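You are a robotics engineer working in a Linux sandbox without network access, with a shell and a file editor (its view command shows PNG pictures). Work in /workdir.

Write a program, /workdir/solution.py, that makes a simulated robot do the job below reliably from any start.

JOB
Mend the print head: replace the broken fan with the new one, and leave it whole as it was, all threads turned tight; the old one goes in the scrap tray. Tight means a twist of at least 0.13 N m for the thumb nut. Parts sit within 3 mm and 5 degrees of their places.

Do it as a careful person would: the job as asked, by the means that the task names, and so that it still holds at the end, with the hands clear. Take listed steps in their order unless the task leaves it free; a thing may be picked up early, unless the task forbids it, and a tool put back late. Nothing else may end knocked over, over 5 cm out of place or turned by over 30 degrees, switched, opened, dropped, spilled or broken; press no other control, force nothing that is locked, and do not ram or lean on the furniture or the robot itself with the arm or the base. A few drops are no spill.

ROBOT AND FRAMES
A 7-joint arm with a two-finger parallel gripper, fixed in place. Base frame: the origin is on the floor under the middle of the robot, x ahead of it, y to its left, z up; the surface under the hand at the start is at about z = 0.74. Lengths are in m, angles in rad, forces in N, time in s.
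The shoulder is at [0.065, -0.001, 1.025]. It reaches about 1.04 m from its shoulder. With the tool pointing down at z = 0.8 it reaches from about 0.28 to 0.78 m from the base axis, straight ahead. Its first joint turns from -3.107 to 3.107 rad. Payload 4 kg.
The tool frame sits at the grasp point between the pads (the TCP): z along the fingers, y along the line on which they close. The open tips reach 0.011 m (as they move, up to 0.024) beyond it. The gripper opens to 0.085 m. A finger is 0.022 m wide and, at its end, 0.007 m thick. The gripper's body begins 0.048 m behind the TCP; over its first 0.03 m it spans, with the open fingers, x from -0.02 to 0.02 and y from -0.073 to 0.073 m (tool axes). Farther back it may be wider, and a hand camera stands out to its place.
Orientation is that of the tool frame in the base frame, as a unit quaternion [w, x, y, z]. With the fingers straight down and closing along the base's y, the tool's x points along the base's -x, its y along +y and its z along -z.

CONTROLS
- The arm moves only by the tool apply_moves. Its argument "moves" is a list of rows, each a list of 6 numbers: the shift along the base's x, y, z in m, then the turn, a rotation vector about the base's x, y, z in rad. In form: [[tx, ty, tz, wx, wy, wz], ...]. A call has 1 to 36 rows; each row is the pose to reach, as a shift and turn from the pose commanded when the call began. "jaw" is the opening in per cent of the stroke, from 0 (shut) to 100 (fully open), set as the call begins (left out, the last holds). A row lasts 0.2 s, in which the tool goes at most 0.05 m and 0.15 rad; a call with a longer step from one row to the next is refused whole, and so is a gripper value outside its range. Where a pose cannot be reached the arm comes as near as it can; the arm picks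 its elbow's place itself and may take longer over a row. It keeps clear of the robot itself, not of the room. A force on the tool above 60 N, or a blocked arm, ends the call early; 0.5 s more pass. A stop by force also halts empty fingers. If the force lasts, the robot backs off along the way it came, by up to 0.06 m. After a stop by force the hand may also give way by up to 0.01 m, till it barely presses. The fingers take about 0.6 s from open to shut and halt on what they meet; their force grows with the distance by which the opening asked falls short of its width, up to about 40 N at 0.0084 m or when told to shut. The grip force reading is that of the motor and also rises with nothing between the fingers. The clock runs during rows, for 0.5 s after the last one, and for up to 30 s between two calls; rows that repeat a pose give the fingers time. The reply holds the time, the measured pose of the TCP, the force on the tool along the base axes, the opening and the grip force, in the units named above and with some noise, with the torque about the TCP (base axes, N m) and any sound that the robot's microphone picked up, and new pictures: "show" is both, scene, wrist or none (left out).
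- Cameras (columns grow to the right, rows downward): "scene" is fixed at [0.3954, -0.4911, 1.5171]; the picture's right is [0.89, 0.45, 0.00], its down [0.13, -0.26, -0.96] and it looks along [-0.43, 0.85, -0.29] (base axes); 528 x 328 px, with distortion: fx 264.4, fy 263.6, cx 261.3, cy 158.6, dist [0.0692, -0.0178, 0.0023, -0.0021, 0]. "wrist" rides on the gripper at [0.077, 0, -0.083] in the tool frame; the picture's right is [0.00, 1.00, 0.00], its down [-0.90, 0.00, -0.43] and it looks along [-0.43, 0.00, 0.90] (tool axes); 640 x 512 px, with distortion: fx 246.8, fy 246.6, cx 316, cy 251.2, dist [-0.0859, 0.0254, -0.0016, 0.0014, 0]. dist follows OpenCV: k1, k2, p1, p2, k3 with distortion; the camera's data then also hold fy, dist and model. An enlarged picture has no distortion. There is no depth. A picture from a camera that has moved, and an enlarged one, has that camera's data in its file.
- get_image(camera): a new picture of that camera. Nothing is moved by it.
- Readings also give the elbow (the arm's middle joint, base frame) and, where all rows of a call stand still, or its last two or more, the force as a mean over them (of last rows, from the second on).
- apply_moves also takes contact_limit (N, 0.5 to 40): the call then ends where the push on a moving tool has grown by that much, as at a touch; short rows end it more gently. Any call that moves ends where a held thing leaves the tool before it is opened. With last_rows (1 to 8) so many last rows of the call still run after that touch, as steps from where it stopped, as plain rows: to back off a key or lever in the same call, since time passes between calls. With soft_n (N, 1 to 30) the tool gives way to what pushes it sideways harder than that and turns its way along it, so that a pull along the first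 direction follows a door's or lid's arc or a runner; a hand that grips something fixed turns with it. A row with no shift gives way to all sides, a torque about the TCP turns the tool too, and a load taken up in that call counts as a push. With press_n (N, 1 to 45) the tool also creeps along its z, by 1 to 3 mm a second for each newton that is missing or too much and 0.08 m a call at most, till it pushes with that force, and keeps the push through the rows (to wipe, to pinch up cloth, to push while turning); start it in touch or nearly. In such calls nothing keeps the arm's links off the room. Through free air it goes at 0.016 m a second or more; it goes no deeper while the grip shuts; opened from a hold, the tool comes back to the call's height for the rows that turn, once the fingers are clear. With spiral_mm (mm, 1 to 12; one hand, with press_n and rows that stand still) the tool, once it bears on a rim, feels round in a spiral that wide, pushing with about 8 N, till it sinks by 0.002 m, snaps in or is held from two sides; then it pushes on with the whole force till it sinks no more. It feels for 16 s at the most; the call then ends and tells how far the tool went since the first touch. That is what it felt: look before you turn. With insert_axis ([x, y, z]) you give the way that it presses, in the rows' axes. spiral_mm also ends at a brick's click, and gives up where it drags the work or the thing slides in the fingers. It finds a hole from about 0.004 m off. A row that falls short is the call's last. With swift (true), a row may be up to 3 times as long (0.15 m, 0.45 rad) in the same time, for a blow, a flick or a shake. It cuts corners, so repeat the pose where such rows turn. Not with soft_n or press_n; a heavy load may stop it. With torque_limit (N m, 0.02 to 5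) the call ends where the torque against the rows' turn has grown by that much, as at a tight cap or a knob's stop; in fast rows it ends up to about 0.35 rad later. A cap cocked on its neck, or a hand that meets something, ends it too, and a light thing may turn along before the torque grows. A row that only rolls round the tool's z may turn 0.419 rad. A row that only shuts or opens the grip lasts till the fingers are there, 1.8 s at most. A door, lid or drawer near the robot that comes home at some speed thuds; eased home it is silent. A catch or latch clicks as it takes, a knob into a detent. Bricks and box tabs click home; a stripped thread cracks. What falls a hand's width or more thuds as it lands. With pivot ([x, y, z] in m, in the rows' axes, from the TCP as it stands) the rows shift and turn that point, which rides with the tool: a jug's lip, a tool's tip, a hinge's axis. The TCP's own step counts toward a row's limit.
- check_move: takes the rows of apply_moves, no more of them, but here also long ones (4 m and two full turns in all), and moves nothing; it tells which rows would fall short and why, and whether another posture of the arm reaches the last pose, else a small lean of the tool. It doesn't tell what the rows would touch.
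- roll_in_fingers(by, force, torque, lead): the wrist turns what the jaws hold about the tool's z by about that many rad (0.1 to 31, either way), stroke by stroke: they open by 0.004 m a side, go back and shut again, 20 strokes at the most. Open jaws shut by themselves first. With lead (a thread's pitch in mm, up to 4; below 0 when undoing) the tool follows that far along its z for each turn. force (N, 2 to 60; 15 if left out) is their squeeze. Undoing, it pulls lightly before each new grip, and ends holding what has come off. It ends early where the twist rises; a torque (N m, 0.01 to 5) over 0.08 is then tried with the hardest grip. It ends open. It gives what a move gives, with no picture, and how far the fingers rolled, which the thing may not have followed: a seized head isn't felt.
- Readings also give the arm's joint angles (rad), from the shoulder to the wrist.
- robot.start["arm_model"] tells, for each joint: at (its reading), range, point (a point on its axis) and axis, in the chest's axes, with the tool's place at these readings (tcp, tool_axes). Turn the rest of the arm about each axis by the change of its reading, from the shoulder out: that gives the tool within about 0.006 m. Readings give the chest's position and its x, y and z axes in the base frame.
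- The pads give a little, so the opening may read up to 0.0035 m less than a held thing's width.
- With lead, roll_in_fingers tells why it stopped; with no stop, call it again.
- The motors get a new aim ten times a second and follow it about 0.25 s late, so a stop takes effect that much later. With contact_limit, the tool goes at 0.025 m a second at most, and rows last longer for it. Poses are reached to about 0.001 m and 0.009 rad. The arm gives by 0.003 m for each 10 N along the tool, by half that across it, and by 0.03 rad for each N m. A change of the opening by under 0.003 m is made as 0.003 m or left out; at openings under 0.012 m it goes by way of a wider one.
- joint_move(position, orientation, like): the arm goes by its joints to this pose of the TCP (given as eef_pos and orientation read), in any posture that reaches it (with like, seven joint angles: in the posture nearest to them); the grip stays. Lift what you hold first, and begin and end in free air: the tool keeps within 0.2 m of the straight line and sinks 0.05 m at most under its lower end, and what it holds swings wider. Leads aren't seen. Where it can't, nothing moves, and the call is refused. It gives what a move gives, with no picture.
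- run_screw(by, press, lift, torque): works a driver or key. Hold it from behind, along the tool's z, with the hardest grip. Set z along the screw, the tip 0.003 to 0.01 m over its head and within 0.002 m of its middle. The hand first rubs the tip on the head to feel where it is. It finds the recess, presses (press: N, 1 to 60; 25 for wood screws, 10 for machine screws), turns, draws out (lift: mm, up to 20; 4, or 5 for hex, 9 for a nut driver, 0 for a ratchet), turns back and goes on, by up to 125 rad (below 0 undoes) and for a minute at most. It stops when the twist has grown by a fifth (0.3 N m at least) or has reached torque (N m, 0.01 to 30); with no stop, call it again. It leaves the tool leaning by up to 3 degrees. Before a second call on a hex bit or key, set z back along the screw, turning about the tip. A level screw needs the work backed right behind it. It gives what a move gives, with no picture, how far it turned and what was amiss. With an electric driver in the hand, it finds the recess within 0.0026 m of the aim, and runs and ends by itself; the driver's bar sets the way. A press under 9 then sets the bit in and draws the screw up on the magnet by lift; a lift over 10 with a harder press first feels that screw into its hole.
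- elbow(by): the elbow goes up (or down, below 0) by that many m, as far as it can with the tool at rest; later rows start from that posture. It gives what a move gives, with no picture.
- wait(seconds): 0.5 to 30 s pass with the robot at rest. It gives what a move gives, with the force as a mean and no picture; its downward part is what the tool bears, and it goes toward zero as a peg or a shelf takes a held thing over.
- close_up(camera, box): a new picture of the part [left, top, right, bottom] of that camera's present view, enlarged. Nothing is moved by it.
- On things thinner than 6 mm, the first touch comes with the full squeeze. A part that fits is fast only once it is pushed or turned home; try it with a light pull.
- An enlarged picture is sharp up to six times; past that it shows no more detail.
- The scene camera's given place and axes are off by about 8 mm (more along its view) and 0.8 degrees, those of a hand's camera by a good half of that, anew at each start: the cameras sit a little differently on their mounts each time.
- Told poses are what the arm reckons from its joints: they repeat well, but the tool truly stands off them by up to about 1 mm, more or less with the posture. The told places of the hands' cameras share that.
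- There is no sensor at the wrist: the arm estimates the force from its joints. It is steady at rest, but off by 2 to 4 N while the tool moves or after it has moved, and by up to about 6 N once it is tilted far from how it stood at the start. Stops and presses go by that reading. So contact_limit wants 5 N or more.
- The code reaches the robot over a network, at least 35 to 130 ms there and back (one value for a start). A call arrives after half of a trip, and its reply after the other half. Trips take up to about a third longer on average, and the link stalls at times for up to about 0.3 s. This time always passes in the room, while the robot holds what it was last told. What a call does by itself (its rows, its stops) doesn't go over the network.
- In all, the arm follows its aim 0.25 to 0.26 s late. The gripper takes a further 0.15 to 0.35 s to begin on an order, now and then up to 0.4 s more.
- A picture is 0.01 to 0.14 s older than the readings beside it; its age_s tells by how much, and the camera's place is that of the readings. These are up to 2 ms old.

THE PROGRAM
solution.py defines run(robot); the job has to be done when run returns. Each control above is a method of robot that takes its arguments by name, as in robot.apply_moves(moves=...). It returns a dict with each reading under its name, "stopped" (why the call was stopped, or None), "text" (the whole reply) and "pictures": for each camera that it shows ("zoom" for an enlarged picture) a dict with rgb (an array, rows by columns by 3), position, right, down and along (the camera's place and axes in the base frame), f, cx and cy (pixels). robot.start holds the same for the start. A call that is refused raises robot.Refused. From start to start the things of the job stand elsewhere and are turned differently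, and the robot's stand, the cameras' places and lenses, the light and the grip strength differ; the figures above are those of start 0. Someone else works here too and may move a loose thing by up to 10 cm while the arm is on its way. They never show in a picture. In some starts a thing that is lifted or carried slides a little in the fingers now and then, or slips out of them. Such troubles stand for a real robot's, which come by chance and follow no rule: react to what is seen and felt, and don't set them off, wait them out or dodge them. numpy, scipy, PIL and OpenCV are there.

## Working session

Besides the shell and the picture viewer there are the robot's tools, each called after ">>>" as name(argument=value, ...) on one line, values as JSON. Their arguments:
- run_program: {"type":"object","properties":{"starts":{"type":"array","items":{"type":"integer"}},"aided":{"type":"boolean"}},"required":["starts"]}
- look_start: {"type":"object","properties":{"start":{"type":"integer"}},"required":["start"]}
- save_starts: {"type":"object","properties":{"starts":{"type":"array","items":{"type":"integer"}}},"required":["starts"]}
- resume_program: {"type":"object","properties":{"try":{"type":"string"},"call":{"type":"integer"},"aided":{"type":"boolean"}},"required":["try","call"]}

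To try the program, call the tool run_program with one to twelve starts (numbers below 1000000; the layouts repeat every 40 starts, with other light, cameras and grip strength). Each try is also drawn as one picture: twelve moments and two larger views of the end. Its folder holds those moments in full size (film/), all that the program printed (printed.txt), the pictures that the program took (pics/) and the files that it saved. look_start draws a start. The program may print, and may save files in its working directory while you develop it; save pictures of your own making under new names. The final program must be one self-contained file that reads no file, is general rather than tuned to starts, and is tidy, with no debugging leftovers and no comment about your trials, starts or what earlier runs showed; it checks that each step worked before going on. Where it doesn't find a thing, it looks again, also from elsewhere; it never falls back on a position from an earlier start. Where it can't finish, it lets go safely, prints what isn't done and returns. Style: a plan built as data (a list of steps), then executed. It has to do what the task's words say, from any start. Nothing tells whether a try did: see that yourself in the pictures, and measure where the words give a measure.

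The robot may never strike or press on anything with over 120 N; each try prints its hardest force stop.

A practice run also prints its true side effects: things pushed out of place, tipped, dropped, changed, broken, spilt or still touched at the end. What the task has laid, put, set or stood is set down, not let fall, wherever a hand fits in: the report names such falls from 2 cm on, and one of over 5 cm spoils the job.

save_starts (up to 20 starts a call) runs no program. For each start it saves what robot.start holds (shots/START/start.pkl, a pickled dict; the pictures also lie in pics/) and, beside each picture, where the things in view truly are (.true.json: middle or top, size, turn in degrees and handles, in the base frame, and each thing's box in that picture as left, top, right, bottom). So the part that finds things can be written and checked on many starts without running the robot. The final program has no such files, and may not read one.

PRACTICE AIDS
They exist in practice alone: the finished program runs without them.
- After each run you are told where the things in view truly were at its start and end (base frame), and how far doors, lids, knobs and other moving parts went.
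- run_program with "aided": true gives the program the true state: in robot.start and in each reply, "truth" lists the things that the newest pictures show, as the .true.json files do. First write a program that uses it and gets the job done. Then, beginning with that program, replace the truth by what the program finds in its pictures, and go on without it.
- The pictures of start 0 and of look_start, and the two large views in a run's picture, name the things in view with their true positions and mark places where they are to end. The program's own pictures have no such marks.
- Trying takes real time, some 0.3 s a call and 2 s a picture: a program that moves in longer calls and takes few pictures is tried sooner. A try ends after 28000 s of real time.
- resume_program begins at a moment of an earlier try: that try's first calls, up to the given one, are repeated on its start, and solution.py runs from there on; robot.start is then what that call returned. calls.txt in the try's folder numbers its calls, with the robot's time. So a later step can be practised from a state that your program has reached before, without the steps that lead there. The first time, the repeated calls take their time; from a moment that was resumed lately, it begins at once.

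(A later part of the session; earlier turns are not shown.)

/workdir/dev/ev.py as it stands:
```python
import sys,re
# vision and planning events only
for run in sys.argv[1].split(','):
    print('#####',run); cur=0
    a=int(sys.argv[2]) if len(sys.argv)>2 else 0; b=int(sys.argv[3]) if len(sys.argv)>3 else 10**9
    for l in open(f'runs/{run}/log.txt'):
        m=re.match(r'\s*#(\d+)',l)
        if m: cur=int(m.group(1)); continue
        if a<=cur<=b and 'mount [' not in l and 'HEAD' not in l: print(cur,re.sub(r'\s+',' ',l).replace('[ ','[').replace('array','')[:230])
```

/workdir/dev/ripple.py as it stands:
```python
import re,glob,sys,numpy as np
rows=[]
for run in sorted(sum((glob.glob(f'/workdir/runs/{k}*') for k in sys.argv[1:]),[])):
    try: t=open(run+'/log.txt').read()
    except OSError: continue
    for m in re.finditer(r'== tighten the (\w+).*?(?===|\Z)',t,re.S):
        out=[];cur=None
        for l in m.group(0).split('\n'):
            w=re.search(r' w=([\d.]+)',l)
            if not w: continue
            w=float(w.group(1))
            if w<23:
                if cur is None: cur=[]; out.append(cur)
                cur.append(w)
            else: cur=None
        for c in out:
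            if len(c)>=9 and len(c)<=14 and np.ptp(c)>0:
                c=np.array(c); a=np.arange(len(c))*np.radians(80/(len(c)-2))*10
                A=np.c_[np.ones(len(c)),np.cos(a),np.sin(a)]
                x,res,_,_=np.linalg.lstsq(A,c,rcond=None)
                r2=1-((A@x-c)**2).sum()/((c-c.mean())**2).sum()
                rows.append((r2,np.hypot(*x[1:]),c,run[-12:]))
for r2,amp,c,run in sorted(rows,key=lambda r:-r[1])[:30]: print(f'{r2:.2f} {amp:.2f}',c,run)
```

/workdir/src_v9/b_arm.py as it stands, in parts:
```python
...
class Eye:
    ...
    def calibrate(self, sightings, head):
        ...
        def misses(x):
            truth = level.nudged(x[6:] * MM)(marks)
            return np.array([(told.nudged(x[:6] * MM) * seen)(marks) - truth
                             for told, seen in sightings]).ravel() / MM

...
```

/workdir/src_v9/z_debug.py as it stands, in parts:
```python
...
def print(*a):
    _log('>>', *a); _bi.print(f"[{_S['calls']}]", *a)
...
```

```bash
cd /workdir && sed -i 's/truth = level.nudged/expected = level.nudged/; s/(marks) - truth$/(marks) - expected/' src/b_arm.py && grep -n "expected" src/b_arm.py && ./build.sh debug && grep -c truth solution.py; cat src/z_debug.py | head -100
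```

```text
246:            expected = level.nudged(x[6:] * MM)(marks)
247:            return np.array([(told.nudged(x[:6] * MM) * seen)(marks) - expected
1848 solution.py
5


# ================= development logging (not part of the final program) =================
import pickle as _pk, traceback as _tb
np.set_printoptions(precision=1, suppress=True, linewidth=200)
_S = dict(n=0, calls=0, job=None, t=0.0, pic=None)
import builtins as _bi
def _log(*a):
    with open('log.txt', 'a') as f: _bi.print(*a, file=f)
def print(*a):
    _log('>>', *a); _bi.print(f"[{_S['calls']}]", *a)
class _Proxy:
    def __init__(s, r): s._r = r; s.start = r.start; s.Refused = r.Refused
    def __getattr__(s, name):
        f = getattr(s._r, name)
        def call(**kw):
            _S['calls'] += 1
            r = f(**kw)
            if name in ('get_image', 'close_up'):
                _S['pic'] = list(r['pictures'].values())[0]; _S['truth'] = r.get('truth')
            else:
                _S['t'] = r['time']
                o = {k: (round(v, 3) if isinstance(v, float) else v) for k, v in kw.items() if k != 'moves'}
                m = kw.get('moves', [[0]*6]); tail = ' | '.join(r['text'].split('chest axes')[-1].split('\n')[1:])
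                j = _S['job']; p = np.array(r['eef_pos']); p = j.head.local(p) if j and j.head else p
                _log(f"  #{_S['calls']} {r['time']:.0f}s {name[:5]} n={len(m)} d={np.array(m[-1][:3])*1e3} {o} -> {p*1e3} w={r['grip_width']*1e3:.1f} F={r['ft_force']} Tz={r['ft_torque'][2]} j3={r['joint angles'][2]:.1f} j5={r['joint angles'][4]:.1f} j6={r['joint angles'][5]:.1f} j7={r['joint angles'][6]:.1f} {(r['stopped'] or '')[:60]} {tail[:150] if 'stopped in row' not in tail or 'heard' in tail else ''}")
            return r
        return call
def _rel(p):
    j = _S['job']; q = j.head.inverse() * p if j and j.head else p
    return f"{q.p*1e3} yaw={np.degrees(q.yaw):.1f} tilt={np.degrees(q.tilt):.1f}"
_view0 = Eye.view
def _view(self, picture, blockers):
    v = _view0(self, picture, blockers); _S['n'] += 1; j = _S['job']
    d = dict(picture=picture, mount=self.mount, blockers=[(b[0].p, b[0].R, b[1]) for b in v.blockers], truth=_S.get('truth'), call=_S['calls'],
             reading={k: x for k, x in self.arm.reading.items() if k not in ('pictures', 'truth')}, head=(j.head.p, j.head.R) if j and j.head else None,
             parts={k: (p.pose.p, p.pose.R, p.missing) for k, p in j.parts.items() if p.pose} if j else {}, held=j.held.name if j and j.held else None)
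    _pk.dump(d, open(f"v{_S['n']:03d}.pkl", 'wb')); v.number = _S['n']
    _log(f"  #{_S['calls']} picture v{_S['n']:03d} {'wide' if 'dist' in picture else 'zoom'}")
    return v
Eye.view = _view
_fit0 = fit
def _name(shape): return [k for k, v in globals().items() if v is shape and k.isupper()][0]
def fit(views, shape, start, doubt, axes=np.eye(3)):
    m = _fit0(views, shape, start, doubt, axes)
    if doubt is LOOSE: return m
    j = _S['job']; extra = ''
    if j.held and j.held.shape is shape: g = j.arm.hand.inverse() * m.pose; extra = f" in hand {g.p*1e3} tilt={np.degrees(g.tilt):.1f} (was {j.grip.p*1e3})"
    _log(f"    fit v{views[0].number:03d} {_name(shape)} share={m.share:.2f} {_rel(m.pose)}{extra}")
    return m
_gl0 = glimpse
def glimpse(view, shape, place):
    r = _gl0(view, shape, place); m = r[0]
    _log(f"    glimpse v{view.number:03d} {_name(shape)} at {_S['job'].head.local(place)*1e3} share={m.share:.2f} merit={m.merit:.0f} {_rel(m.pose)}")
    _pk.dump(dict(place=place, shape=_name(shape)), open(f"g{view.number:03d}.pkl", 'wb'))
    return r
_bm0 = triangulate
def triangulate(views, shape, poses):
    ms = _bm0(views, shape, poses); m = max(ms, key=lambda m: m.merit)
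    _log(f"    examine {[v.number for v in views]} {_name(shape)} share={m.share:.2f} merit={m.merit:.0f} {_rel(m.pose)} centre={_S['job'].head.local(m.pose(shape.centre))*1e3} | truth {_tr(shape)}")
    return ms
_pl0 = Part.place
def _pl(self, pose):
    _pl0(self, pose)
    if self.tumbled: _log(f"    placed {self.name} {_rel(pose)}")
Part.place = _pl
def _tr(shape):
    n = dict(NUT='thumb nut', GUARD='fan guard', NEW_FAN='new fan', OLD_FAN='broken fan', TRAY='scrap tray')[_name(shape)]
    return [(_S['job'].head.local(t['centre']) * 1e3, t.get('tilt')) for t in _S.get('truth') or [] if t['name'] == n and 'centre' in t]
_bg0 = Handler.best_grasp
def _bg(self, part):
    g = _bg0(self, part)
    if not self.on_studs(part):
        st = self.arm.state(g.hand); _log(f"    grasp {part.name} w={g.hold.width*1e3:.0f} yaw-easy={st[3]-self.arm.easy_yaw(g.hand.p):.2f} pitch={-np.arcsin(g.hand.R[2,0]):.2f} roll={g.hand.R[2,1]:.2f} part tilt={part.pose.tilt:.2f}")
    return g
Handler.best_grasp = _bg
_pt0 = Handler.putting
def _pt(self, point):
    h = _pt0(self, point); st = self.arm.state(h)
    _log(f"    putting {self.held.name} at {self.head.local(point)*1e3} yaw-easy={st[3]-self.arm.easy_yaw(h.p):.2f} pitch={-np.arcsin(h.R[2,0]):.2f} part tilt={(h*self.grip).tilt:.2f}")
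    return h
Handler.putting = _pt
_cal0 = Eye.calibrate
def _cal(self, s, h):
    r = _cal0(self, s, h); _log(f"    mount {self.mount*1e3} head {r[0].p*1e3} yaw {np.degrees(r[0].yaw):.2f} err {r[1]*1e3:.2f}"); return r
Eye.calibrate = _cal
_init0 = Job.__init__
def _init(self, robot): _S['job'] = None; _init0(self, robot); _S['job'] = self
Job.__init__ = _init
_perform0 = perform
def perform(job, step):
    _log(f"== {step.what} (t={_S['t']:.0f}, call {_S['calls']})")
    st = {k: v for k, v in job.__dict__.items() if k not in ('robot', 'arm', 'eye', 'bench')}
    return _perform0(job, step)
_run0 = run
def run(robot):
    _S.update(n=0, calls=0, job=None, t=0.0)
    try: _run0(_Proxy(robot))
    except Exception: print('CRASH', _tb.format_exc())
```

>>> run_program(starts=[225,226,227,228,229,230,231,232,233,234,235,236])

```text
start 225: the program ran to its end; ended at 966 s after 538 calls; force stops 0; side effects: none; picture: runs/056_start225/film.png
truly, at the start (base frame, m): new fan middle [0.021, 0.6, 0.747], turned 162.0 degrees; fan guard middle [0.41, 0.354, 0.807], turned -45.0 degrees; thumb nut middle [0.382, 0.354, 0.809], turned -45.0 degrees; thumb nut middle [0.438, 0.354, 0.809], turned -45.0 degrees; broken fan middle [0.41, 0.354, 0.791], turned -45.0 degrees; scrap tray top [0.25, 0.462, 0.744], turned 66.0 degrees; scrap tray middle [0.25, 0.462, 0.754], turned 66.0 degrees
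truly, at the end (base frame, m): new fan middle [0.411, 0.354, 0.791], turned 135.0 degrees; fan guard middle [0.409, 0.354, 0.807], turned -135.0 degrees; thumb nut middle [0.382, 0.354, 0.809], turned -24.0 degrees; thumb nut middle [0.438, 0.354, 0.809], turned -31.0 degrees; broken fan middle [0.251, 0.463, 0.751], turned -79.0 degrees; scrap tray top [0.25, 0.462, 0.744], turned 66.0 degrees; scrap tray middle [0.25, 0.462, 0.754], turned 66.0 degrees
[538] The print head is mended.

start 226: the program ran to its end; ended at 999 s after 568 calls; force stops 0; side effects: none; picture: runs/056_start226/film.png
truly, at the start (base frame, m): new fan middle [0.217, 0.629, 0.747], turned -23.0 degrees; fan guard middle [0.516, 0.389, 0.807], turned -45.0 degrees; thumb nut middle [0.488, 0.389, 0.809], turned -45.0 degrees; thumb nut middle [0.544, 0.389, 0.809], turned -45.0 degrees; broken fan middle [0.516, 0.389, 0.791], turned -45.0 degrees; scrap tray top [0.41, 0.603, 0.744], turned 153.0 degrees
truly, at the end (base frame, m): new fan middle [0.517, 0.389, 0.791], turned -45.0 degrees; fan guard middle [0.516, 0.388, 0.807], turned -45.0 degrees; thumb nut middle [0.488, 0.389, 0.809], turned -163.0 degrees; thumb nut middle [0.544, 0.389, 0.809], turned 178.0 degrees; broken fan middle [0.41, 0.602, 0.751], turned -63.0 degrees; scrap tray top [0.41, 0.603, 0.744], turned 153.0 degrees; scrap tray middle [0.41, 0.603, 0.754], turned 153.0 degrees; print head leaflet middle [0.624, 0.669, 0.873], turned -45.0 degrees
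[568] The print head is mended.

start 227: the program ran to its end; ended at 939 s after 499 calls; force stops 0; side effects: none; picture: runs/056_start227/film.png
truly, at the start (base frame, m): new fan middle [0.217, 0.596, 0.747], turned 60.0 degrees; fan guard middle [0.481, 0.354, 0.807], turned -45.0 degrees; thumb nut middle [0.452, 0.354, 0.809], turned -45.0 degrees; thumb nut middle [0.509, 0.354, 0.809], turned -45.0 degrees; broken fan middle [0.481, 0.354, 0.791], turned -45.0 degrees; scrap tray top [0.328, 0.467, 0.744], turned 167.0 degrees; scrap tray middle [0.328, 0.467, 0.754], turned 167.0 degrees; print head leaflet middle [0.474, 0.683, 0.873], turned -45.0 degrees
truly, at the end (base frame, m): new fan middle [0.481, 0.353, 0.791], turned 45.0 degrees; fan guard middle [0.48, 0.354, 0.807], turned -45.0 degrees; thumb nut middle [0.452, 0.354, 0.809], turned -40.0 degrees; thumb nut middle [0.509, 0.354, 0.809], turned -34.0 degrees; broken fan middle [0.328, 0.467, 0.751], turned -45.0 degrees; scrap tray top [0.328, 0.467, 0.744], turned 167.0 degrees; scrap tray middle [0.328, 0.467, 0.754], turned 167.0 degrees; print head leaflet middle [0.474, 0.683, 0.873], turned -45.0 degrees
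[261] put the fan guard back: stopped in row 17: the held thing left the tool; the commanded pose is now the measured one
[499] The print head is mended.

start 228: the program ran to its end; ended at 940 s after 524 calls; force stops 0; side effects: none; picture: runs/056_start228/film.png
truly, at the start (base frame, m): new fan middle [0.108, 0.536, 0.747], turned -159.0 degrees; fan guard middle [0.445, 0.318, 0.807], turned -45.0 degrees; thumb nut middle [0.417, 0.318, 0.809], turned -45.0 degrees; thumb nut middle [0.474, 0.318, 0.809], turned -45.0 degrees; broken fan middle [0.445, 0.318, 0.791], turned -45.0 degrees; scrap tray top [0.275, 0.517, 0.744], turned 19.0 degrees
truly, at the end (base frame, m): new fan middle [0.446, 0.319, 0.791], turned -135.0 degrees; fan guard middle [0.446, 0.318, 0.807], turned -46.0 degrees; thumb nut middle [0.417, 0.318, 0.809], turned -21.0 degrees; thumb nut middle [0.474, 0.318, 0.809], turned -149.0 degrees; broken fan middle [0.276, 0.517, 0.751], turned -10.0 degrees; scrap tray top [0.275, 0.517, 0.744], turned 19.0 degrees; scrap tray middle [0.275, 0.517, 0.754], turned 19.0 degrees; print head leaflet middle [0.534, 0.622, 0.873], turned -51.0 degrees
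[524] The print head is mended.

start 229: the program ran to its end; ended at 962 s after 546 calls; force stops 0; side effects: none; picture: runs/056_start229/film.png
truly, at the start (base frame, m): new fan middle [0.244, 0.54, 0.747], turned 48.0 degrees; fan guard middle [0.516, 0.248, 0.807], turned -45.0 degrees; thumb nut middle [0.488, 0.248, 0.809], turned -45.0 degrees; thumb nut middle [0.544, 0.248, 0.809], turned -45.0 degrees; broken fan middle [0.516, 0.248, 0.791], turned -45.0 degrees; scrap tray top [0.435, 0.43, 0.744], turned 113.0 degrees; scrap tray middle [0.435, 0.43, 0.754], turned 113.0 degrees
truly, at the end (base frame, m): new fan middle [0.516, 0.248, 0.791], turned 45.0 degrees; fan guard middle [0.517, 0.248, 0.807], turned -45.0 degrees; thumb nut middle [0.488, 0.248, 0.809], turned -55.0 degrees; thumb nut middle [0.544, 0.248, 0.809], turned -28.0 degrees; broken fan middle [0.435, 0.429, 0.751], turned -97.0 degrees; scrap tray top [0.435, 0.43, 0.744], turned 113.0 degrees; scrap tray middle [0.435, 0.43, 0.754], turned 113.0 degrees; print head leaflet middle [0.636, 0.534, 0.873], turned -38.0 degrees
[546] The print head is mended.

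start 230: the program ran to its end; ended at 995 s after 517 calls; force stops 0; side effects: none; picture: runs/056_start230/film.png
truly, at the start (base frame, m): new fan middle [0.124, 0.678, 0.747], turned 122.0 degrees; fan guard middle [0.445, 0.389, 0.807], turned -45.0 degrees; thumb nut middle [0.417, 0.389, 0.809], turned -45.0 degrees; thumb nut middle [0.474, 0.389, 0.809], turned -45.0 degrees; broken fan middle [0.445, 0.389, 0.791], turned -45.0 degrees; scrap tray top [0.208, 0.566, 0.744], turned 35.0 degrees
truly, at the end (base frame, m): new fan middle [0.446, 0.39, 0.791], turned 135.0 degrees; fan guard middle [0.445, 0.388, 0.807], turned -45.0 degrees; thumb nut middle [0.417, 0.389, 0.809], turned -42.0 degrees; thumb nut middle [0.474, 0.389, 0.809], turned -42.0 degrees; broken fan middle [0.208, 0.566, 0.751], turned -113.0 degrees; scrap tray top [0.208, 0.566, 0.744], turned 35.0 degrees; scrap tray middle [0.208, 0.566, 0.754], turned 35.0 degrees; print head leaflet middle [0.451, 0.73, 0.873], turned -43.0 degrees
[517] The print head is mended.

start 231: the program ran to its end; ended at 1005 s after 614 calls; force stops 0; side effects: none; picture: runs/056_start231/film.png
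truly, at the start (base frame, m): new fan middle [0.286, 0.584, 0.747], turned -175.0 degrees; fan guard middle [0.587, 0.247, 0.807], turned -45.0 degrees; thumb nut middle [0.559, 0.247, 0.809], turned -45.0 degrees; thumb nut middle [0.615, 0.247, 0.809], turned -45.0 degrees; broken fan middle [0.587, 0.247, 0.791], turned -45.0 degrees; scrap tray top [0.38, 0.426, 0.744], turned -23.0 degrees
truly, at the end (base frame, m): new fan middle [0.587, 0.248, 0.791], turned -135.0 degrees; fan guard middle [0.588, 0.247, 0.807], turned -45.0 degrees; thumb nut middle [0.559, 0.247, 0.809], turned -134.0 degrees; thumb nut middle [0.615, 0.247, 0.809], turned -1.0 degrees; broken fan middle [0.38, 0.427, 0.751], turned 7.0 degrees; scrap tray top [0.38, 0.426, 0.744], turned -23.0 degrees; scrap tray middle [0.38, 0.426, 0.754], turned -23.0 degrees; print head leaflet middle [0.679, 0.496, 0.873], turned -50.0 degrees
[614] The print head is mended.

start 232: the program ran to its end; ended at 1082 s after 607 calls; force stops 0; side effects: none; picture: runs/056_start232/film.png
truly, at the start (base frame, m): new fan middle [0.24, 0.731, 0.747], turned 135.0 degrees; fan guard middle [0.551, 0.424, 0.807], turned -45.0 degrees; thumb nut middle [0.523, 0.424, 0.809], turned -45.0 degrees; thumb nut middle [0.58, 0.424, 0.809], turned -45.0 degrees; broken fan middle [0.551, 0.424, 0.791], turned -45.0 degrees; scrap tray top [0.367, 0.645, 0.744], turned -22.0 degrees
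truly, at the end (base frame, m): new fan middle [0.552, 0.425, 0.791], turned 135.0 degrees; fan guard middle [0.551, 0.425, 0.807], turned -45.0 degrees; thumb nut middle [0.523, 0.424, 0.809], turned 59.0 degrees; thumb nut middle [0.58, 0.424, 0.809], turned -166.0 degrees; broken fan middle [0.366, 0.644, 0.751], turned -45.0 degrees; scrap tray top [0.367, 0.645, 0.744], turned -22.0 degrees; print head leaflet middle [0.651, 0.677, 0.873], turned -48.0 degrees; scrap tray middle [0.367, 0.645, 0.754], turned -22.0 degrees
[607] The print head is mended.

start 233: the program ran to its end; ended at 1025 s after 523 calls; force stops 0; side effects: none; picture: runs/056_start233/film.png
truly, at the start (base frame, m): new fan middle [0.363, 0.53, 0.747], turned -114.0 degrees; fan guard middle [0.445, 0.389, 0.807], turned -45.0 degrees; thumb nut middle [0.417, 0.389, 0.809], turned -45.0 degrees; thumb nut middle [0.474, 0.389, 0.809], turned -45.0 degrees; broken fan middle [0.445, 0.389, 0.791], turned -45.0 degrees; scrap tray top [0.205, 0.757, 0.744], turned -45.0 degrees
truly, at the end (base frame, m): new fan middle [0.446, 0.39, 0.791], turned -135.0 degrees; fan guard middle [0.446, 0.389, 0.807], turned -45.0 degrees; thumb nut middle [0.417, 0.389, 0.809], turned -25.0 degrees; thumb nut middle [0.474, 0.389, 0.809], turned -25.0 degrees; broken fan middle [0.206, 0.757, 0.751], turned 23.0 degrees; scrap tray top [0.205, 0.757, 0.744], turned -45.0 degrees
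[229] put the broken fan in the scrap tray: the broken fan is not seen in the scrap tray
[523] The print head is mended.

start 234: the program ran to its end; ended at 1126 s after 615 calls; force stops 0; side effects: none; picture: runs/056_start234/film.png
truly, at the start (base frame, m): new fan middle [0.313, 0.56, 0.747], turned 139.0 degrees; fan guard middle [0.516, 0.389, 0.807], turned -45.0 degrees; thumb nut middle [0.488, 0.389, 0.809], turned -45.0 degrees; thumb nut middle [0.544, 0.389, 0.809], turned -45.0 degrees; broken fan middle [0.516, 0.389, 0.791], turned -45.0 degrees; scrap tray top [0.194, 0.673, 0.744], turned 169.0 degrees
truly, at the end (base frame, m): new fan middle [0.516, 0.39, 0.791], turned 135.0 degrees; fan guard middle [0.516, 0.389, 0.807], turned -45.0 degrees; thumb nut middle [0.488, 0.389, 0.809], turned -80.0 degrees; thumb nut middle [0.544, 0.389, 0.809], turned 130.0 degrees; broken fan middle [0.194, 0.672, 0.751], turned -45.0 degrees; scrap tray top [0.194, 0.673, 0.744], turned 169.0 degrees
[353] screw on the rear thumb nut: stopped in row 6: the held thing left the tool; the commanded pose is now the measured one
[615] The print head is mended.

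start 235: the program ran to its end; ended at 1005 s after 546 calls; force stops 0; side effects: none; picture: runs/056_start235/film.png
truly, at the start (base frame, m): new fan middle [0.316, 0.616, 0.747], turned -135.0 degrees; fan guard middle [0.587, 0.318, 0.807], turned -45.0 degrees; thumb nut middle [0.558, 0.318, 0.809], turned -45.0 degrees; thumb nut middle [0.615, 0.318, 0.809], turned -45.0 degrees; broken fan middle [0.587, 0.318, 0.791], turned -45.0 degrees; scrap tray top [0.44, 0.402, 0.744], turned 105.0 degrees; scrap tray middle [0.44, 0.402, 0.754], turned 105.0 degrees; print head leaflet middle [0.61, 0.674, 0.873], turned -58.0 degrees
truly, at the end (base frame, m): new fan middle [0.587, 0.319, 0.791], turned -135.0 degrees; fan guard middle [0.587, 0.318, 0.807], turned -45.0 degrees; thumb nut middle [0.558, 0.318, 0.809], turned -109.0 degrees; thumb nut middle [0.615, 0.318, 0.809], turned 175.0 degrees; broken fan middle [0.44, 0.403, 0.751], turned -45.0 degrees; scrap tray top [0.44, 0.402, 0.744], turned 105.0 degrees; scrap tray middle [0.44, 0.402, 0.754], turned 105.0 degrees; print head leaflet middle [0.61, 0.674, 0.873], turned -58.0 degrees
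[546] The print head is mended.

start 236: the program ran to its end; ended at 1067 s after 564 calls; force stops 0; side effects: none; picture: runs/056_start236/film.png
truly, at the start (base frame, m): new fan middle [0.484, 0.482, 0.747], turned -174.0 degrees; fan guard middle [0.658, 0.318, 0.807], turned -45.0 degrees; thumb nut middle [0.629, 0.318, 0.809], turned -45.0 degrees; thumb nut middle [0.686, 0.318, 0.809], turned -45.0 degrees; broken fan middle [0.658, 0.318, 0.791], turned -45.0 degrees; scrap tray top [0.315, 0.558, 0.744], turned -59.0 degrees; scrap tray middle [0.315, 0.558, 0.754], turned -59.0 degrees
truly, at the end (base frame, m): new fan middle [0.657, 0.318, 0.791], turned 135.0 degrees; fan guard middle [0.658, 0.317, 0.807], turned -45.0 degrees; thumb nut middle [0.629, 0.318, 0.809], turned -179.0 degrees; thumb nut middle [0.686, 0.318, 0.809], turned -128.0 degrees; broken fan middle [0.314, 0.558, 0.751], turned -28.0 degrees; scrap tray top [0.315, 0.558, 0.744], turned -59.0 degrees; print head leaflet middle [0.632, 0.651, 0.873], turned -49.0 degrees; scrap tray middle [0.315, 0.558, 0.754], turned -59.0 degrees
[190] take off the rear thumb nut: stopped in row 6: the held thing left the tool; the commanded pose is now the measured one
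[377] screw on the rear thumb nut: the rear nut does not catch the thread
[564] The print head is mended.
```

```bash
cd /workdir && ls pics | head -50; ls dev; grep -rl -i leaflet dev src* | head
```

```text
a.png
b.png
c.png
d.png
m0.png
m1.png
m2.png
m3.png
brief.py
common.py
drop.py
ev.py
exam.pkl
held.pkl
inhand.pkl
inhand.py
leaf.py
lib0.py
lib1.py
lib2.py
load.py
loose.py
m0.npy
m1.npy
mont.py
opening.py
ortho0.py
p_stroke.py
p_torque.py
p_torque2.py
probe_mast.py
probe_open.py
probe_unflip.py
probe_unflip2.py
resumed.py
ripple.py
show.py
starts.npy
t1.py
t10.py
t11.py
t12.py
t13.py
t14.py
t15.py
t16.py
t17.py
t18.py
t19.py
t2.py
t20.py
t21.py
t22.py
t23.py
t24.py
t25.py
t26.py
t27.py
t28.py
t3.py
t30.py
t31.py
t32.py
t33.py
t34.py
t35.py
t36.py
t37.py
t38.py
t39.py
t4.py
t40.py
t41.py
t42.py
t43.py
t5.py
t6.py
t7.py
t8.py
t9.py
tight.py
truth.py
tugs.py
vis0.py
vis1.py
wides.pkl
```

View /workdir/runs/056_start227/film.png

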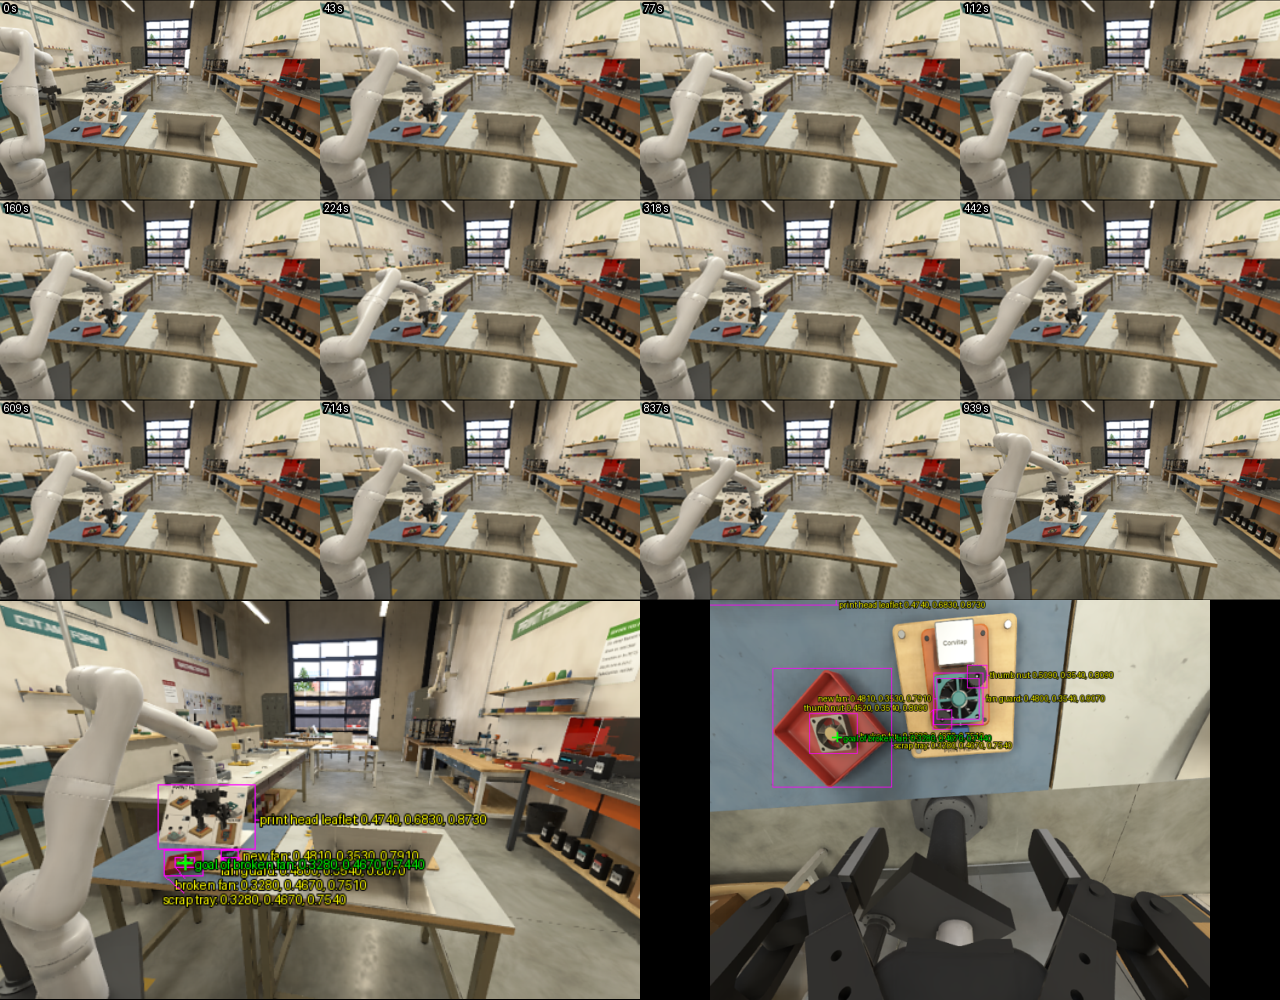

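```bash
cd /workdir && cat dev/leaf.py; ls runs | head -20; ls runs/001* runs/002* runs/003* | head -80
```

```text
def run(robot):
    _S.update(n=0, calls=0, job=None, t=0.0)
    job = Job(_Proxy(robot))
    job.find_head()
    c = np.array([0.52, 0.666, 0.873])
    p = np.array([0.37, 0.45, 1.0])
    job.travel(Pose.of(*p, job.arm.easy_yaw(p), 0.0))
    job.travel(Pose.of(*p, job.arm.easy_yaw(p), 1.0))
    job.eye.wide()
    for k in (-1, 0, 1):
        job.eye.zoom(c + k * 0.12 * direction(np.radians(-37)), 0.11)
002_start1
004_start0
005_start0
006_start0
007_start0
008_start0
009_start0
010_start0
011_start0
012_start0
013_start0
014_start2
014_start21
014_start33
014_start36
014_start5
014_start9
015_start11
015_start12
015_start13
runs/002_start1:
picsls: cannot access 'runs/001*': No such file or directory
ls: cannot access 'runs/003*': No such file or directory
```

```bash
cd /workdir && ls -la --time-style=full-iso dev/leaf.py; for d in runs/*; do n=$(ls $d/pics 2>/dev/null | grep -c png); t=$(stat -c %y $d | cut -c1-19); [ $n -lt 16 ] && echo $d $n $t; done | head -60
```

```text
-rw-r--r-- 1 agent agent 408 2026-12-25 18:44:54.890883389 +0000 dev/leaf.py
runs/002_start1 2 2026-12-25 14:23:49
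runs/005_start0 12 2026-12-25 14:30:01
runs/006_start0 12 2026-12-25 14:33:27
runs/008_start0 7 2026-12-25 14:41:45
runs/009_start0 2 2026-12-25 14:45:03
runs/012_start0 0 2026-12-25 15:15:31
runs/017_start5 5 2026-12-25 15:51:49
runs/018_start5 3 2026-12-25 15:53:05
runs/021_start10 7 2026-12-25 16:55:32
runs/022_start6 2 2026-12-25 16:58:30
runs/023_start7 0 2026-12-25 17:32:10
runs/026_start17 9 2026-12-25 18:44:31
runs/027_start17 9 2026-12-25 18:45:30
runs/029_start23 11 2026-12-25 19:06:08
runs/029_start8 11 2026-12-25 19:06:05
runs/032_start31 1 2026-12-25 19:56:39
runs/033_start31 1 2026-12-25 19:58:06
runs/034_start31 1 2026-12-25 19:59:04
runs/036_start57 13 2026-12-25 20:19:48
runs/036_start61 2 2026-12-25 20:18:34
runs/043_start112 2 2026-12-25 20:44:45
runs/043_start161 2 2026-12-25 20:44:44
runs/043_start57 2 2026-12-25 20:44:46
runs/043_start61 2 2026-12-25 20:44:46
runs/044_start6 2 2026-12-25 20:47:50
runs/044_start61 2 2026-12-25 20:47:50
runs/045_start61 0 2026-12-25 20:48:21
runs/046_start100 15 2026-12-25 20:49:20
runs/046_start101 15 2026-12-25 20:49:52
runs/046_start105 15 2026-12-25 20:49:43
runs/046_start115 15 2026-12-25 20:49:27
runs/046_start129 15 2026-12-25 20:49:58
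runs/046_start147 15 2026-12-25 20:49:28
runs/046_start169 15 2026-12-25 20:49:58
runs/046_start170 15 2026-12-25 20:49:53
runs/046_start205 15 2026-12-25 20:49:50
runs/046_start209 15 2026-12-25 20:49:35
runs/046_start57 15 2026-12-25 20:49:45
runs/046_start61 15 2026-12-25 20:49:53
runs/048_start68 4 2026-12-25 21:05:10
runs/049_start68 4 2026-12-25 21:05:39
runs/050_start68 1 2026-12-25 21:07:10
runs/051_start68 3 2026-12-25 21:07:38
```

```bash
cd /workdir && ls runs/027_start17/pics; python3 - <<'E'
import cv2,glob,numpy as np
f=sorted(glob.glob('runs/027_start17/pics/*.png'))[-3:]
print(f)
ims=[cv2.imread(x) for x in f]
h=max(i.shape[0] for i in ims)
cv2.imwrite('pics/a.png',np.hstack([cv2.copyMakeBorder(i,0,h-i.shape[0],0,0,0) for i in ims]))
E
```

```text
000_scene.json
000_scene.png
000_wrist.json
000_wrist.png
002_wrist.json
002_wrist.png
003_zoom.json
003_zoom.png
007_wrist.json
007_wrist.png
013_wrist.json
013_wrist.png
014_zoom.json
014_zoom.png
015_zoom.json
015_zoom.png
016_zoom.json
016_zoom.png
['runs/027_start17/pics/014_zoom.png', 'runs/027_start17/pics/015_zoom.png', 'runs/027_start17/pics/016_zoom.png']
```

View /workdir/pics/a.png

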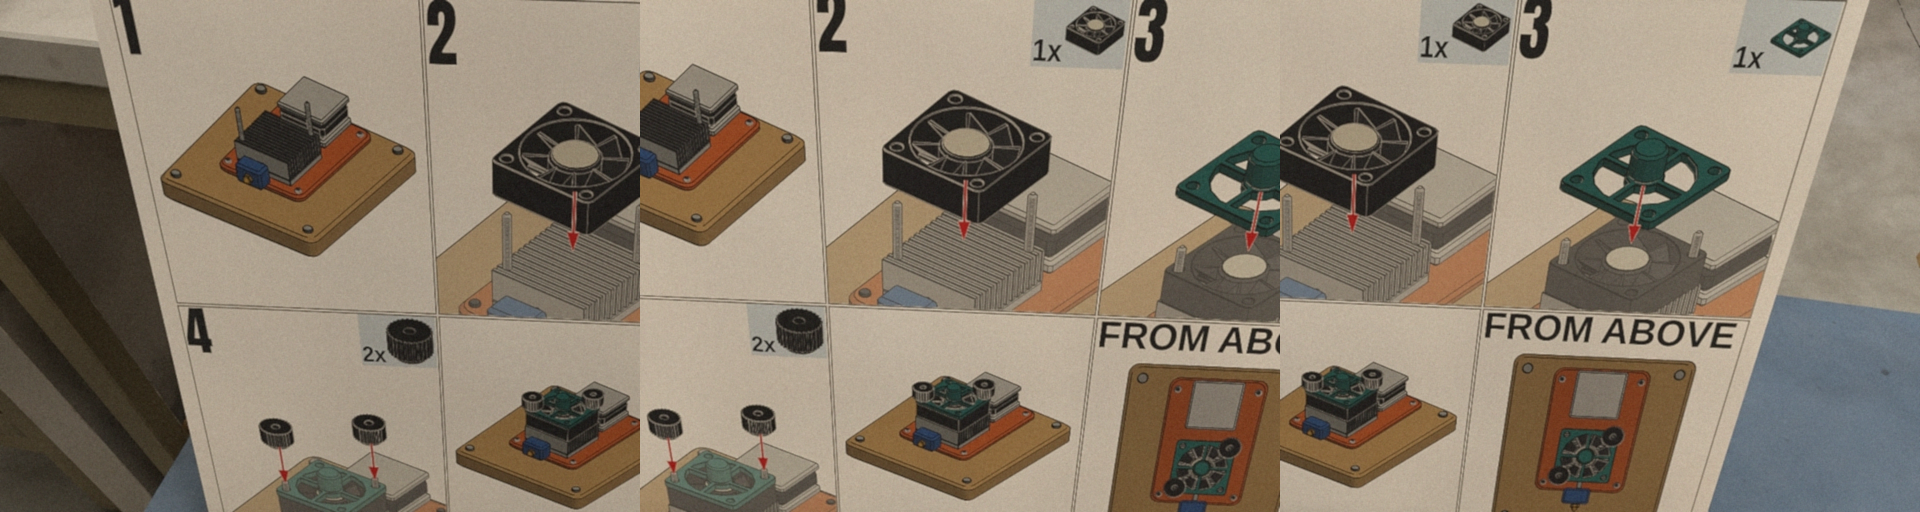

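```bash
cd /workdir && python3 dev/ev.py 056_start233 195 250 | cut -c1-190; python3 dev/ripple.py 056 | cut -c1-200
```

```text
##### 056_start233
199  putting guard at [-184. -56. -0.] yaw-easy=-1.14 pitch=-0.00 part tilt=0.00 
202  fit v024 GUARD share=0.82 [-183.7 -55.9 55.4] yaw=-0.6 tilt=1.0 in hand [-0.1 -0.1 -28. ] tilt=1.0 (was [0.2 -0.1 -29.4]) 
202  fit v024 GUARD share=0.74 [-185. -57.4 51.4] yaw=-0.8 tilt=3.5 in hand [1.8 0. -32. ] tilt=3.4 (was [0.2 -0.1 -29.4]) 
202  fit v024 GUARD share=0.74 [-185. -57.4 51.4] yaw=-0.8 tilt=3.5 in hand [1.8 0. -32. ] tilt=3.4 (was [0.2 -0.1 -29.4]) 
202  putting guard at [-184. -56. -0.] yaw-easy=-1.14 pitch=-0.02 part tilt=0.00 
208  fit v025 GUARD share=0.91 [-183.4 -56.1 0.2] yaw=-0.5 tilt=0.1 
208  fit v025 GUARD share=0.91 [-183.4 -56.1 0.2] yaw=-0.5 tilt=0.1 
208 == put the broken fan in the scrap tray (t=444, call 208) 
210  fit v026 OLD_FAN share=0.95 [-0.8 0.3 44.1] yaw=0.0 tilt=0.2 
216  putting broken fan at [-432.3 90.5 4.4] yaw-easy=-2.69 pitch=-0.80 part tilt=0.80 
219  fit v027 TRAY share=0.93 [-430.8 89.1 0.3] yaw=179.9 tilt=0.4 
219  fit v027 TRAY share=0.93 [-430.8 89.1 0.3] yaw=179.9 tilt=0.4 
220  fit v028 OLD_FAN share=0.98 [-435.9 94.7 96.1] yaw=-120.5 tilt=45.7 in hand [0.5 -0.9 -22.8] tilt=0.2 (was [-0. 0.4 -23.1]) 
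220  fit v028 OLD_FAN share=0.98 [-435.9 94.7 96.1] yaw=-120.5 tilt=45.7 in hand [0.5 -0.9 -22.8] tilt=0.2 (was [-0. 0.4 -23.1]) 
220  fit v028 OLD_FAN share=0.83 [-438.7 96.2 96.2] yaw=-120.4 tilt=47.7 in hand [2.7 -0.8 -25. ] tilt=1.8 (was [-0. 0.4 -23.1]) 
220  putting broken fan at [-430.8 89.1 4.3] yaw-easy=0.61 pitch=0.60 part tilt=0.60 
229  fit v029 TRAY share=0.98 [-430.5 89.7 0.9] yaw=-180.0 tilt=0.4 
229  fit v029 TRAY share=0.98 [-430.5 89.7 0.9] yaw=-180.0 tilt=0.4 
229 >> put the broken fan in the scrap tray: the broken fan is not seen in the scrap tray 
233  glimpse v031 OLD_FAN at [-81.9 81. 17.3] share=0.45 merit=2 [-79.8 67.1 15. ] yaw=141.4 tilt=69.2 
234  glimpse v032 OLD_FAN at [-310.6 -156.6 7.7] share=0.51 merit=5 [-304.2 -154. 15.5] yaw=23.9 tilt=153.8 
235  glimpse v033 OLD_FAN at [-71.4 78. 7.5] share=0.43 merit=4 [-70.2 63.9 6.2] yaw=122.7 tilt=68.7 
236  glimpse v034 OLD_FAN at [-305.7 -166.2 7.7] share=0.54 merit=7 [-299.2 -156.4 -0.8] yaw=92.7 tilt=8.5 
237  glimpse v035 OLD_FAN at [-118.1 108.7 11.4] share=0.00 merit=0 [-119.1 106.7 14.3] yaw=88.8 tilt=112.5 
238  glimpse v036 OLD_FAN at [-194.2 -49.6 11.5] share=0.67 merit=10 [-191.8 -49.5 10. ] yaw=-32.4 tilt=95.6 
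239  glimpse v037 OLD_FAN at [-376.2 131.8 12.4] share=0.50 merit=5 [-387.8 129.6 16.6] yaw=28.7 tilt=116.1 
240  glimpse v038 OLD_FAN at [-372.4 54. 13.4] share=0.58 merit=6 [-384.6 53.2 16.7] yaw=162.8 tilt=122.4 
241  glimpse v039 OLD_FAN at [-636.5 53.3 7.6] share=0.38 merit=-2 [-648.4 52.6 9.7] yaw=88.0 tilt=114.7 
242  glimpse v040 OLD_FAN at [-428.7 90.9 11.5] share=1.00 merit=60 [-430.2 91. 4.9] yaw=67.7 tilt=0.7 
248  examine [40, 41, 42] OLD_FAN share=0.99 merit=178 [-430. 90.8 4.4] yaw=67.7 tilt=0.1 centre=[-430. 90.8 11.9] | truth [] 
250  fit v043 TRAY share=0.94 [-430.4 89.5 0.8] yaw=-180.0 tilt=0.3 
250  fit v043 TRAY share=0.94 [-430.4 89.5 0.8] yaw=-180.0 tilt=0.3 
0.82 0.64 [18.8 18.8 19.5 20.1 20.1 19.5 19.1 19.1 19.5 20.1 20.1 19.5 18.8 19.5] 056_start227
0.88 0.64 [20.2 20.2 19.4 19.1 19.1 19.4 20.2 20.2 19.4 19.1 19.4 20.2 20.2 19.4] 056_start232
0.85 0.57 [19.4 19.4 20.2 20.2 19.4 19.1 19.4 20.2 20.2 19.4 19.1 19.1 19.4 20.2] 056_start232
0.80 0.55 [19.5 19.5 18.8 19.5 20.1 20.1 19.5 19.1 19.1 19.5 20.1 20.1 19.5 18.8] 056_start227
0.78 0.51 [19.2 19.2 19.2 19.5 20.1 20.1 19.5 19.2 19.5 20.1 20.1 19.5 19.2 18.9] 056_start235
0.72 0.50 [20.1 20.1 20.1 19.5 19.1 19.1 19.5 20.1 20.1 19.5 19.1 19.5 20.1 20.1] 056_start226
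0.90 0.48 [20.  20.  19.6 19.2 19.2 19.6 20.  20.  19.6 18.9 19.6 20.  20.  19.6] 056_start234
0.83 0.48 [20.  20.  20.  19.6 18.9 19.6 20.  20.  19.6 19.2 19.2 19.6 20.  20. ] 056_start229
0.83 0.48 [19.6 19.6 20.1 20.1 19.6 18.9 19.6 20.1 20.1 19.6 19.2 19.2 19.6 20.1] 056_start233
0.82 0.47 [19.5 19.5 19.1 19.5 20.1 20.1 19.5 19.1 19.1 19.5 20.1 19.5 19.1 19.1] 056_start226
0.85 0.43 [19.6 19.6 20.1 20.1 19.6 19.2 19.6 20.1 20.1 19.6 19.2 19.2 19.6 20.1] 056_start233
0.78 0.43 [19.6 19.6 20.  20.  19.6 18.8 19.6 20.  20.  19.6 19.2 19.2 19.6 20. ] 056_start225
0.81 0.43 [19.2 19.2 19.2 19.5 20.  20.  19.5 19.2 19.5 20.  20.  19.5 19.2 19.2] 056_start231
0.79 0.43 [19.2 19.2 19.2 19.6 20.  20.  19.6 19.2 19.6 20.  20.  19.6 19.2 19.2] 056_start230
0.47 0.42 [18.9 18.9 19.2 19.5 20.1 20.1 19.5 19.2 19.2 19.5 20.1 20.1 19.5 19.2] 056_start235
0.82 0.41 [19.2 19.2 19.2 19.6 20.  19.6 19.2 19.2 19.6 20.  20.  19.6 19.2 19.6] 056_start236
0.38 0.40 [19.1 19.1 19.1 19.1 19.4 20.2 20.2 19.4 19.1 19.1 19.4 20.2 20.2 19.4] 056_start232
0.73 0.39 [20.  20.  20.  19.6 19.2 19.2 19.6 20.  20.  19.6 19.2 19.6 20.  20. ] 056_start236
0.80 0.37 [19.6 19.6 20.  20.  19.6 19.2 19.2 19.6 20.  20.  19.6 19.2 19.6 20. ] 056_start229
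0.60 0.36 [19.2 19.2 19.2 19.6 20.  20.  19.6 19.2 19.2 19.6 20.  20.  19.6 19.2] 056_start230
0.78 0.36 [19.5 19.5 20.  20.  19.5 19.2 19.5 19.5 20.  19.5 19.2 19.2 19.5 20. ] 056_start231
0.43 0.34 [19.4 19.4 19.4 19.4 19.4 19.4 19.4 19.4 19.4 20.2 20.2 19.4 18.7 19.1] 056_start232
0.71 0.34 [19.8 19.8 19.8 19.5 19.2 19.2 19.5 19.8 19.8 19.5 18.9 19.5 19.8 19.8] 056_start228
0.68 0.33 [19.6 19.6 19.6 20.  19.6 19.2 19.2 19.6 20.  20.  19.6 19.2 19.2 19.6] 056_start225
0.47 0.32 [19.2 19.2 19.2 19.2 19.6 20.  20.  19.6 19.2 19.6 20.  20.  19.6 19.2] 056_start234
0.60 0.27 [19.2 19.2 19.2 19.5 19.8 19.8 19.5 19.2 19.2 19.5 19.8 19.8 19.5 19.2] 056_start228
0.33 0.27 [19.2 19.2 19.2 19.2 19.6 20.  20.  19.6 19.2 19.2 19.6 20.  20.  19.6] 056_start234
0.19 0.25 [19.5 19.5 19.1 19.1 19.1 18.8 18.8 19.1 19.1 19.1 19.1 19.5 20.1 20.1] 056_start226
0.26 0.24 [19.2 19.2 19.2 19.2 19.2 19.5 19.5 19.5 20.1 20.1 19.5 18.9 19.2 19.5] 056_start235
0.15 0.23 [19.4 19.4 19.1 19.1 19.1 19.1 18.7 19.1 19.1 19.1 19.1 19.4 20.2 20.2] 056_start232
```

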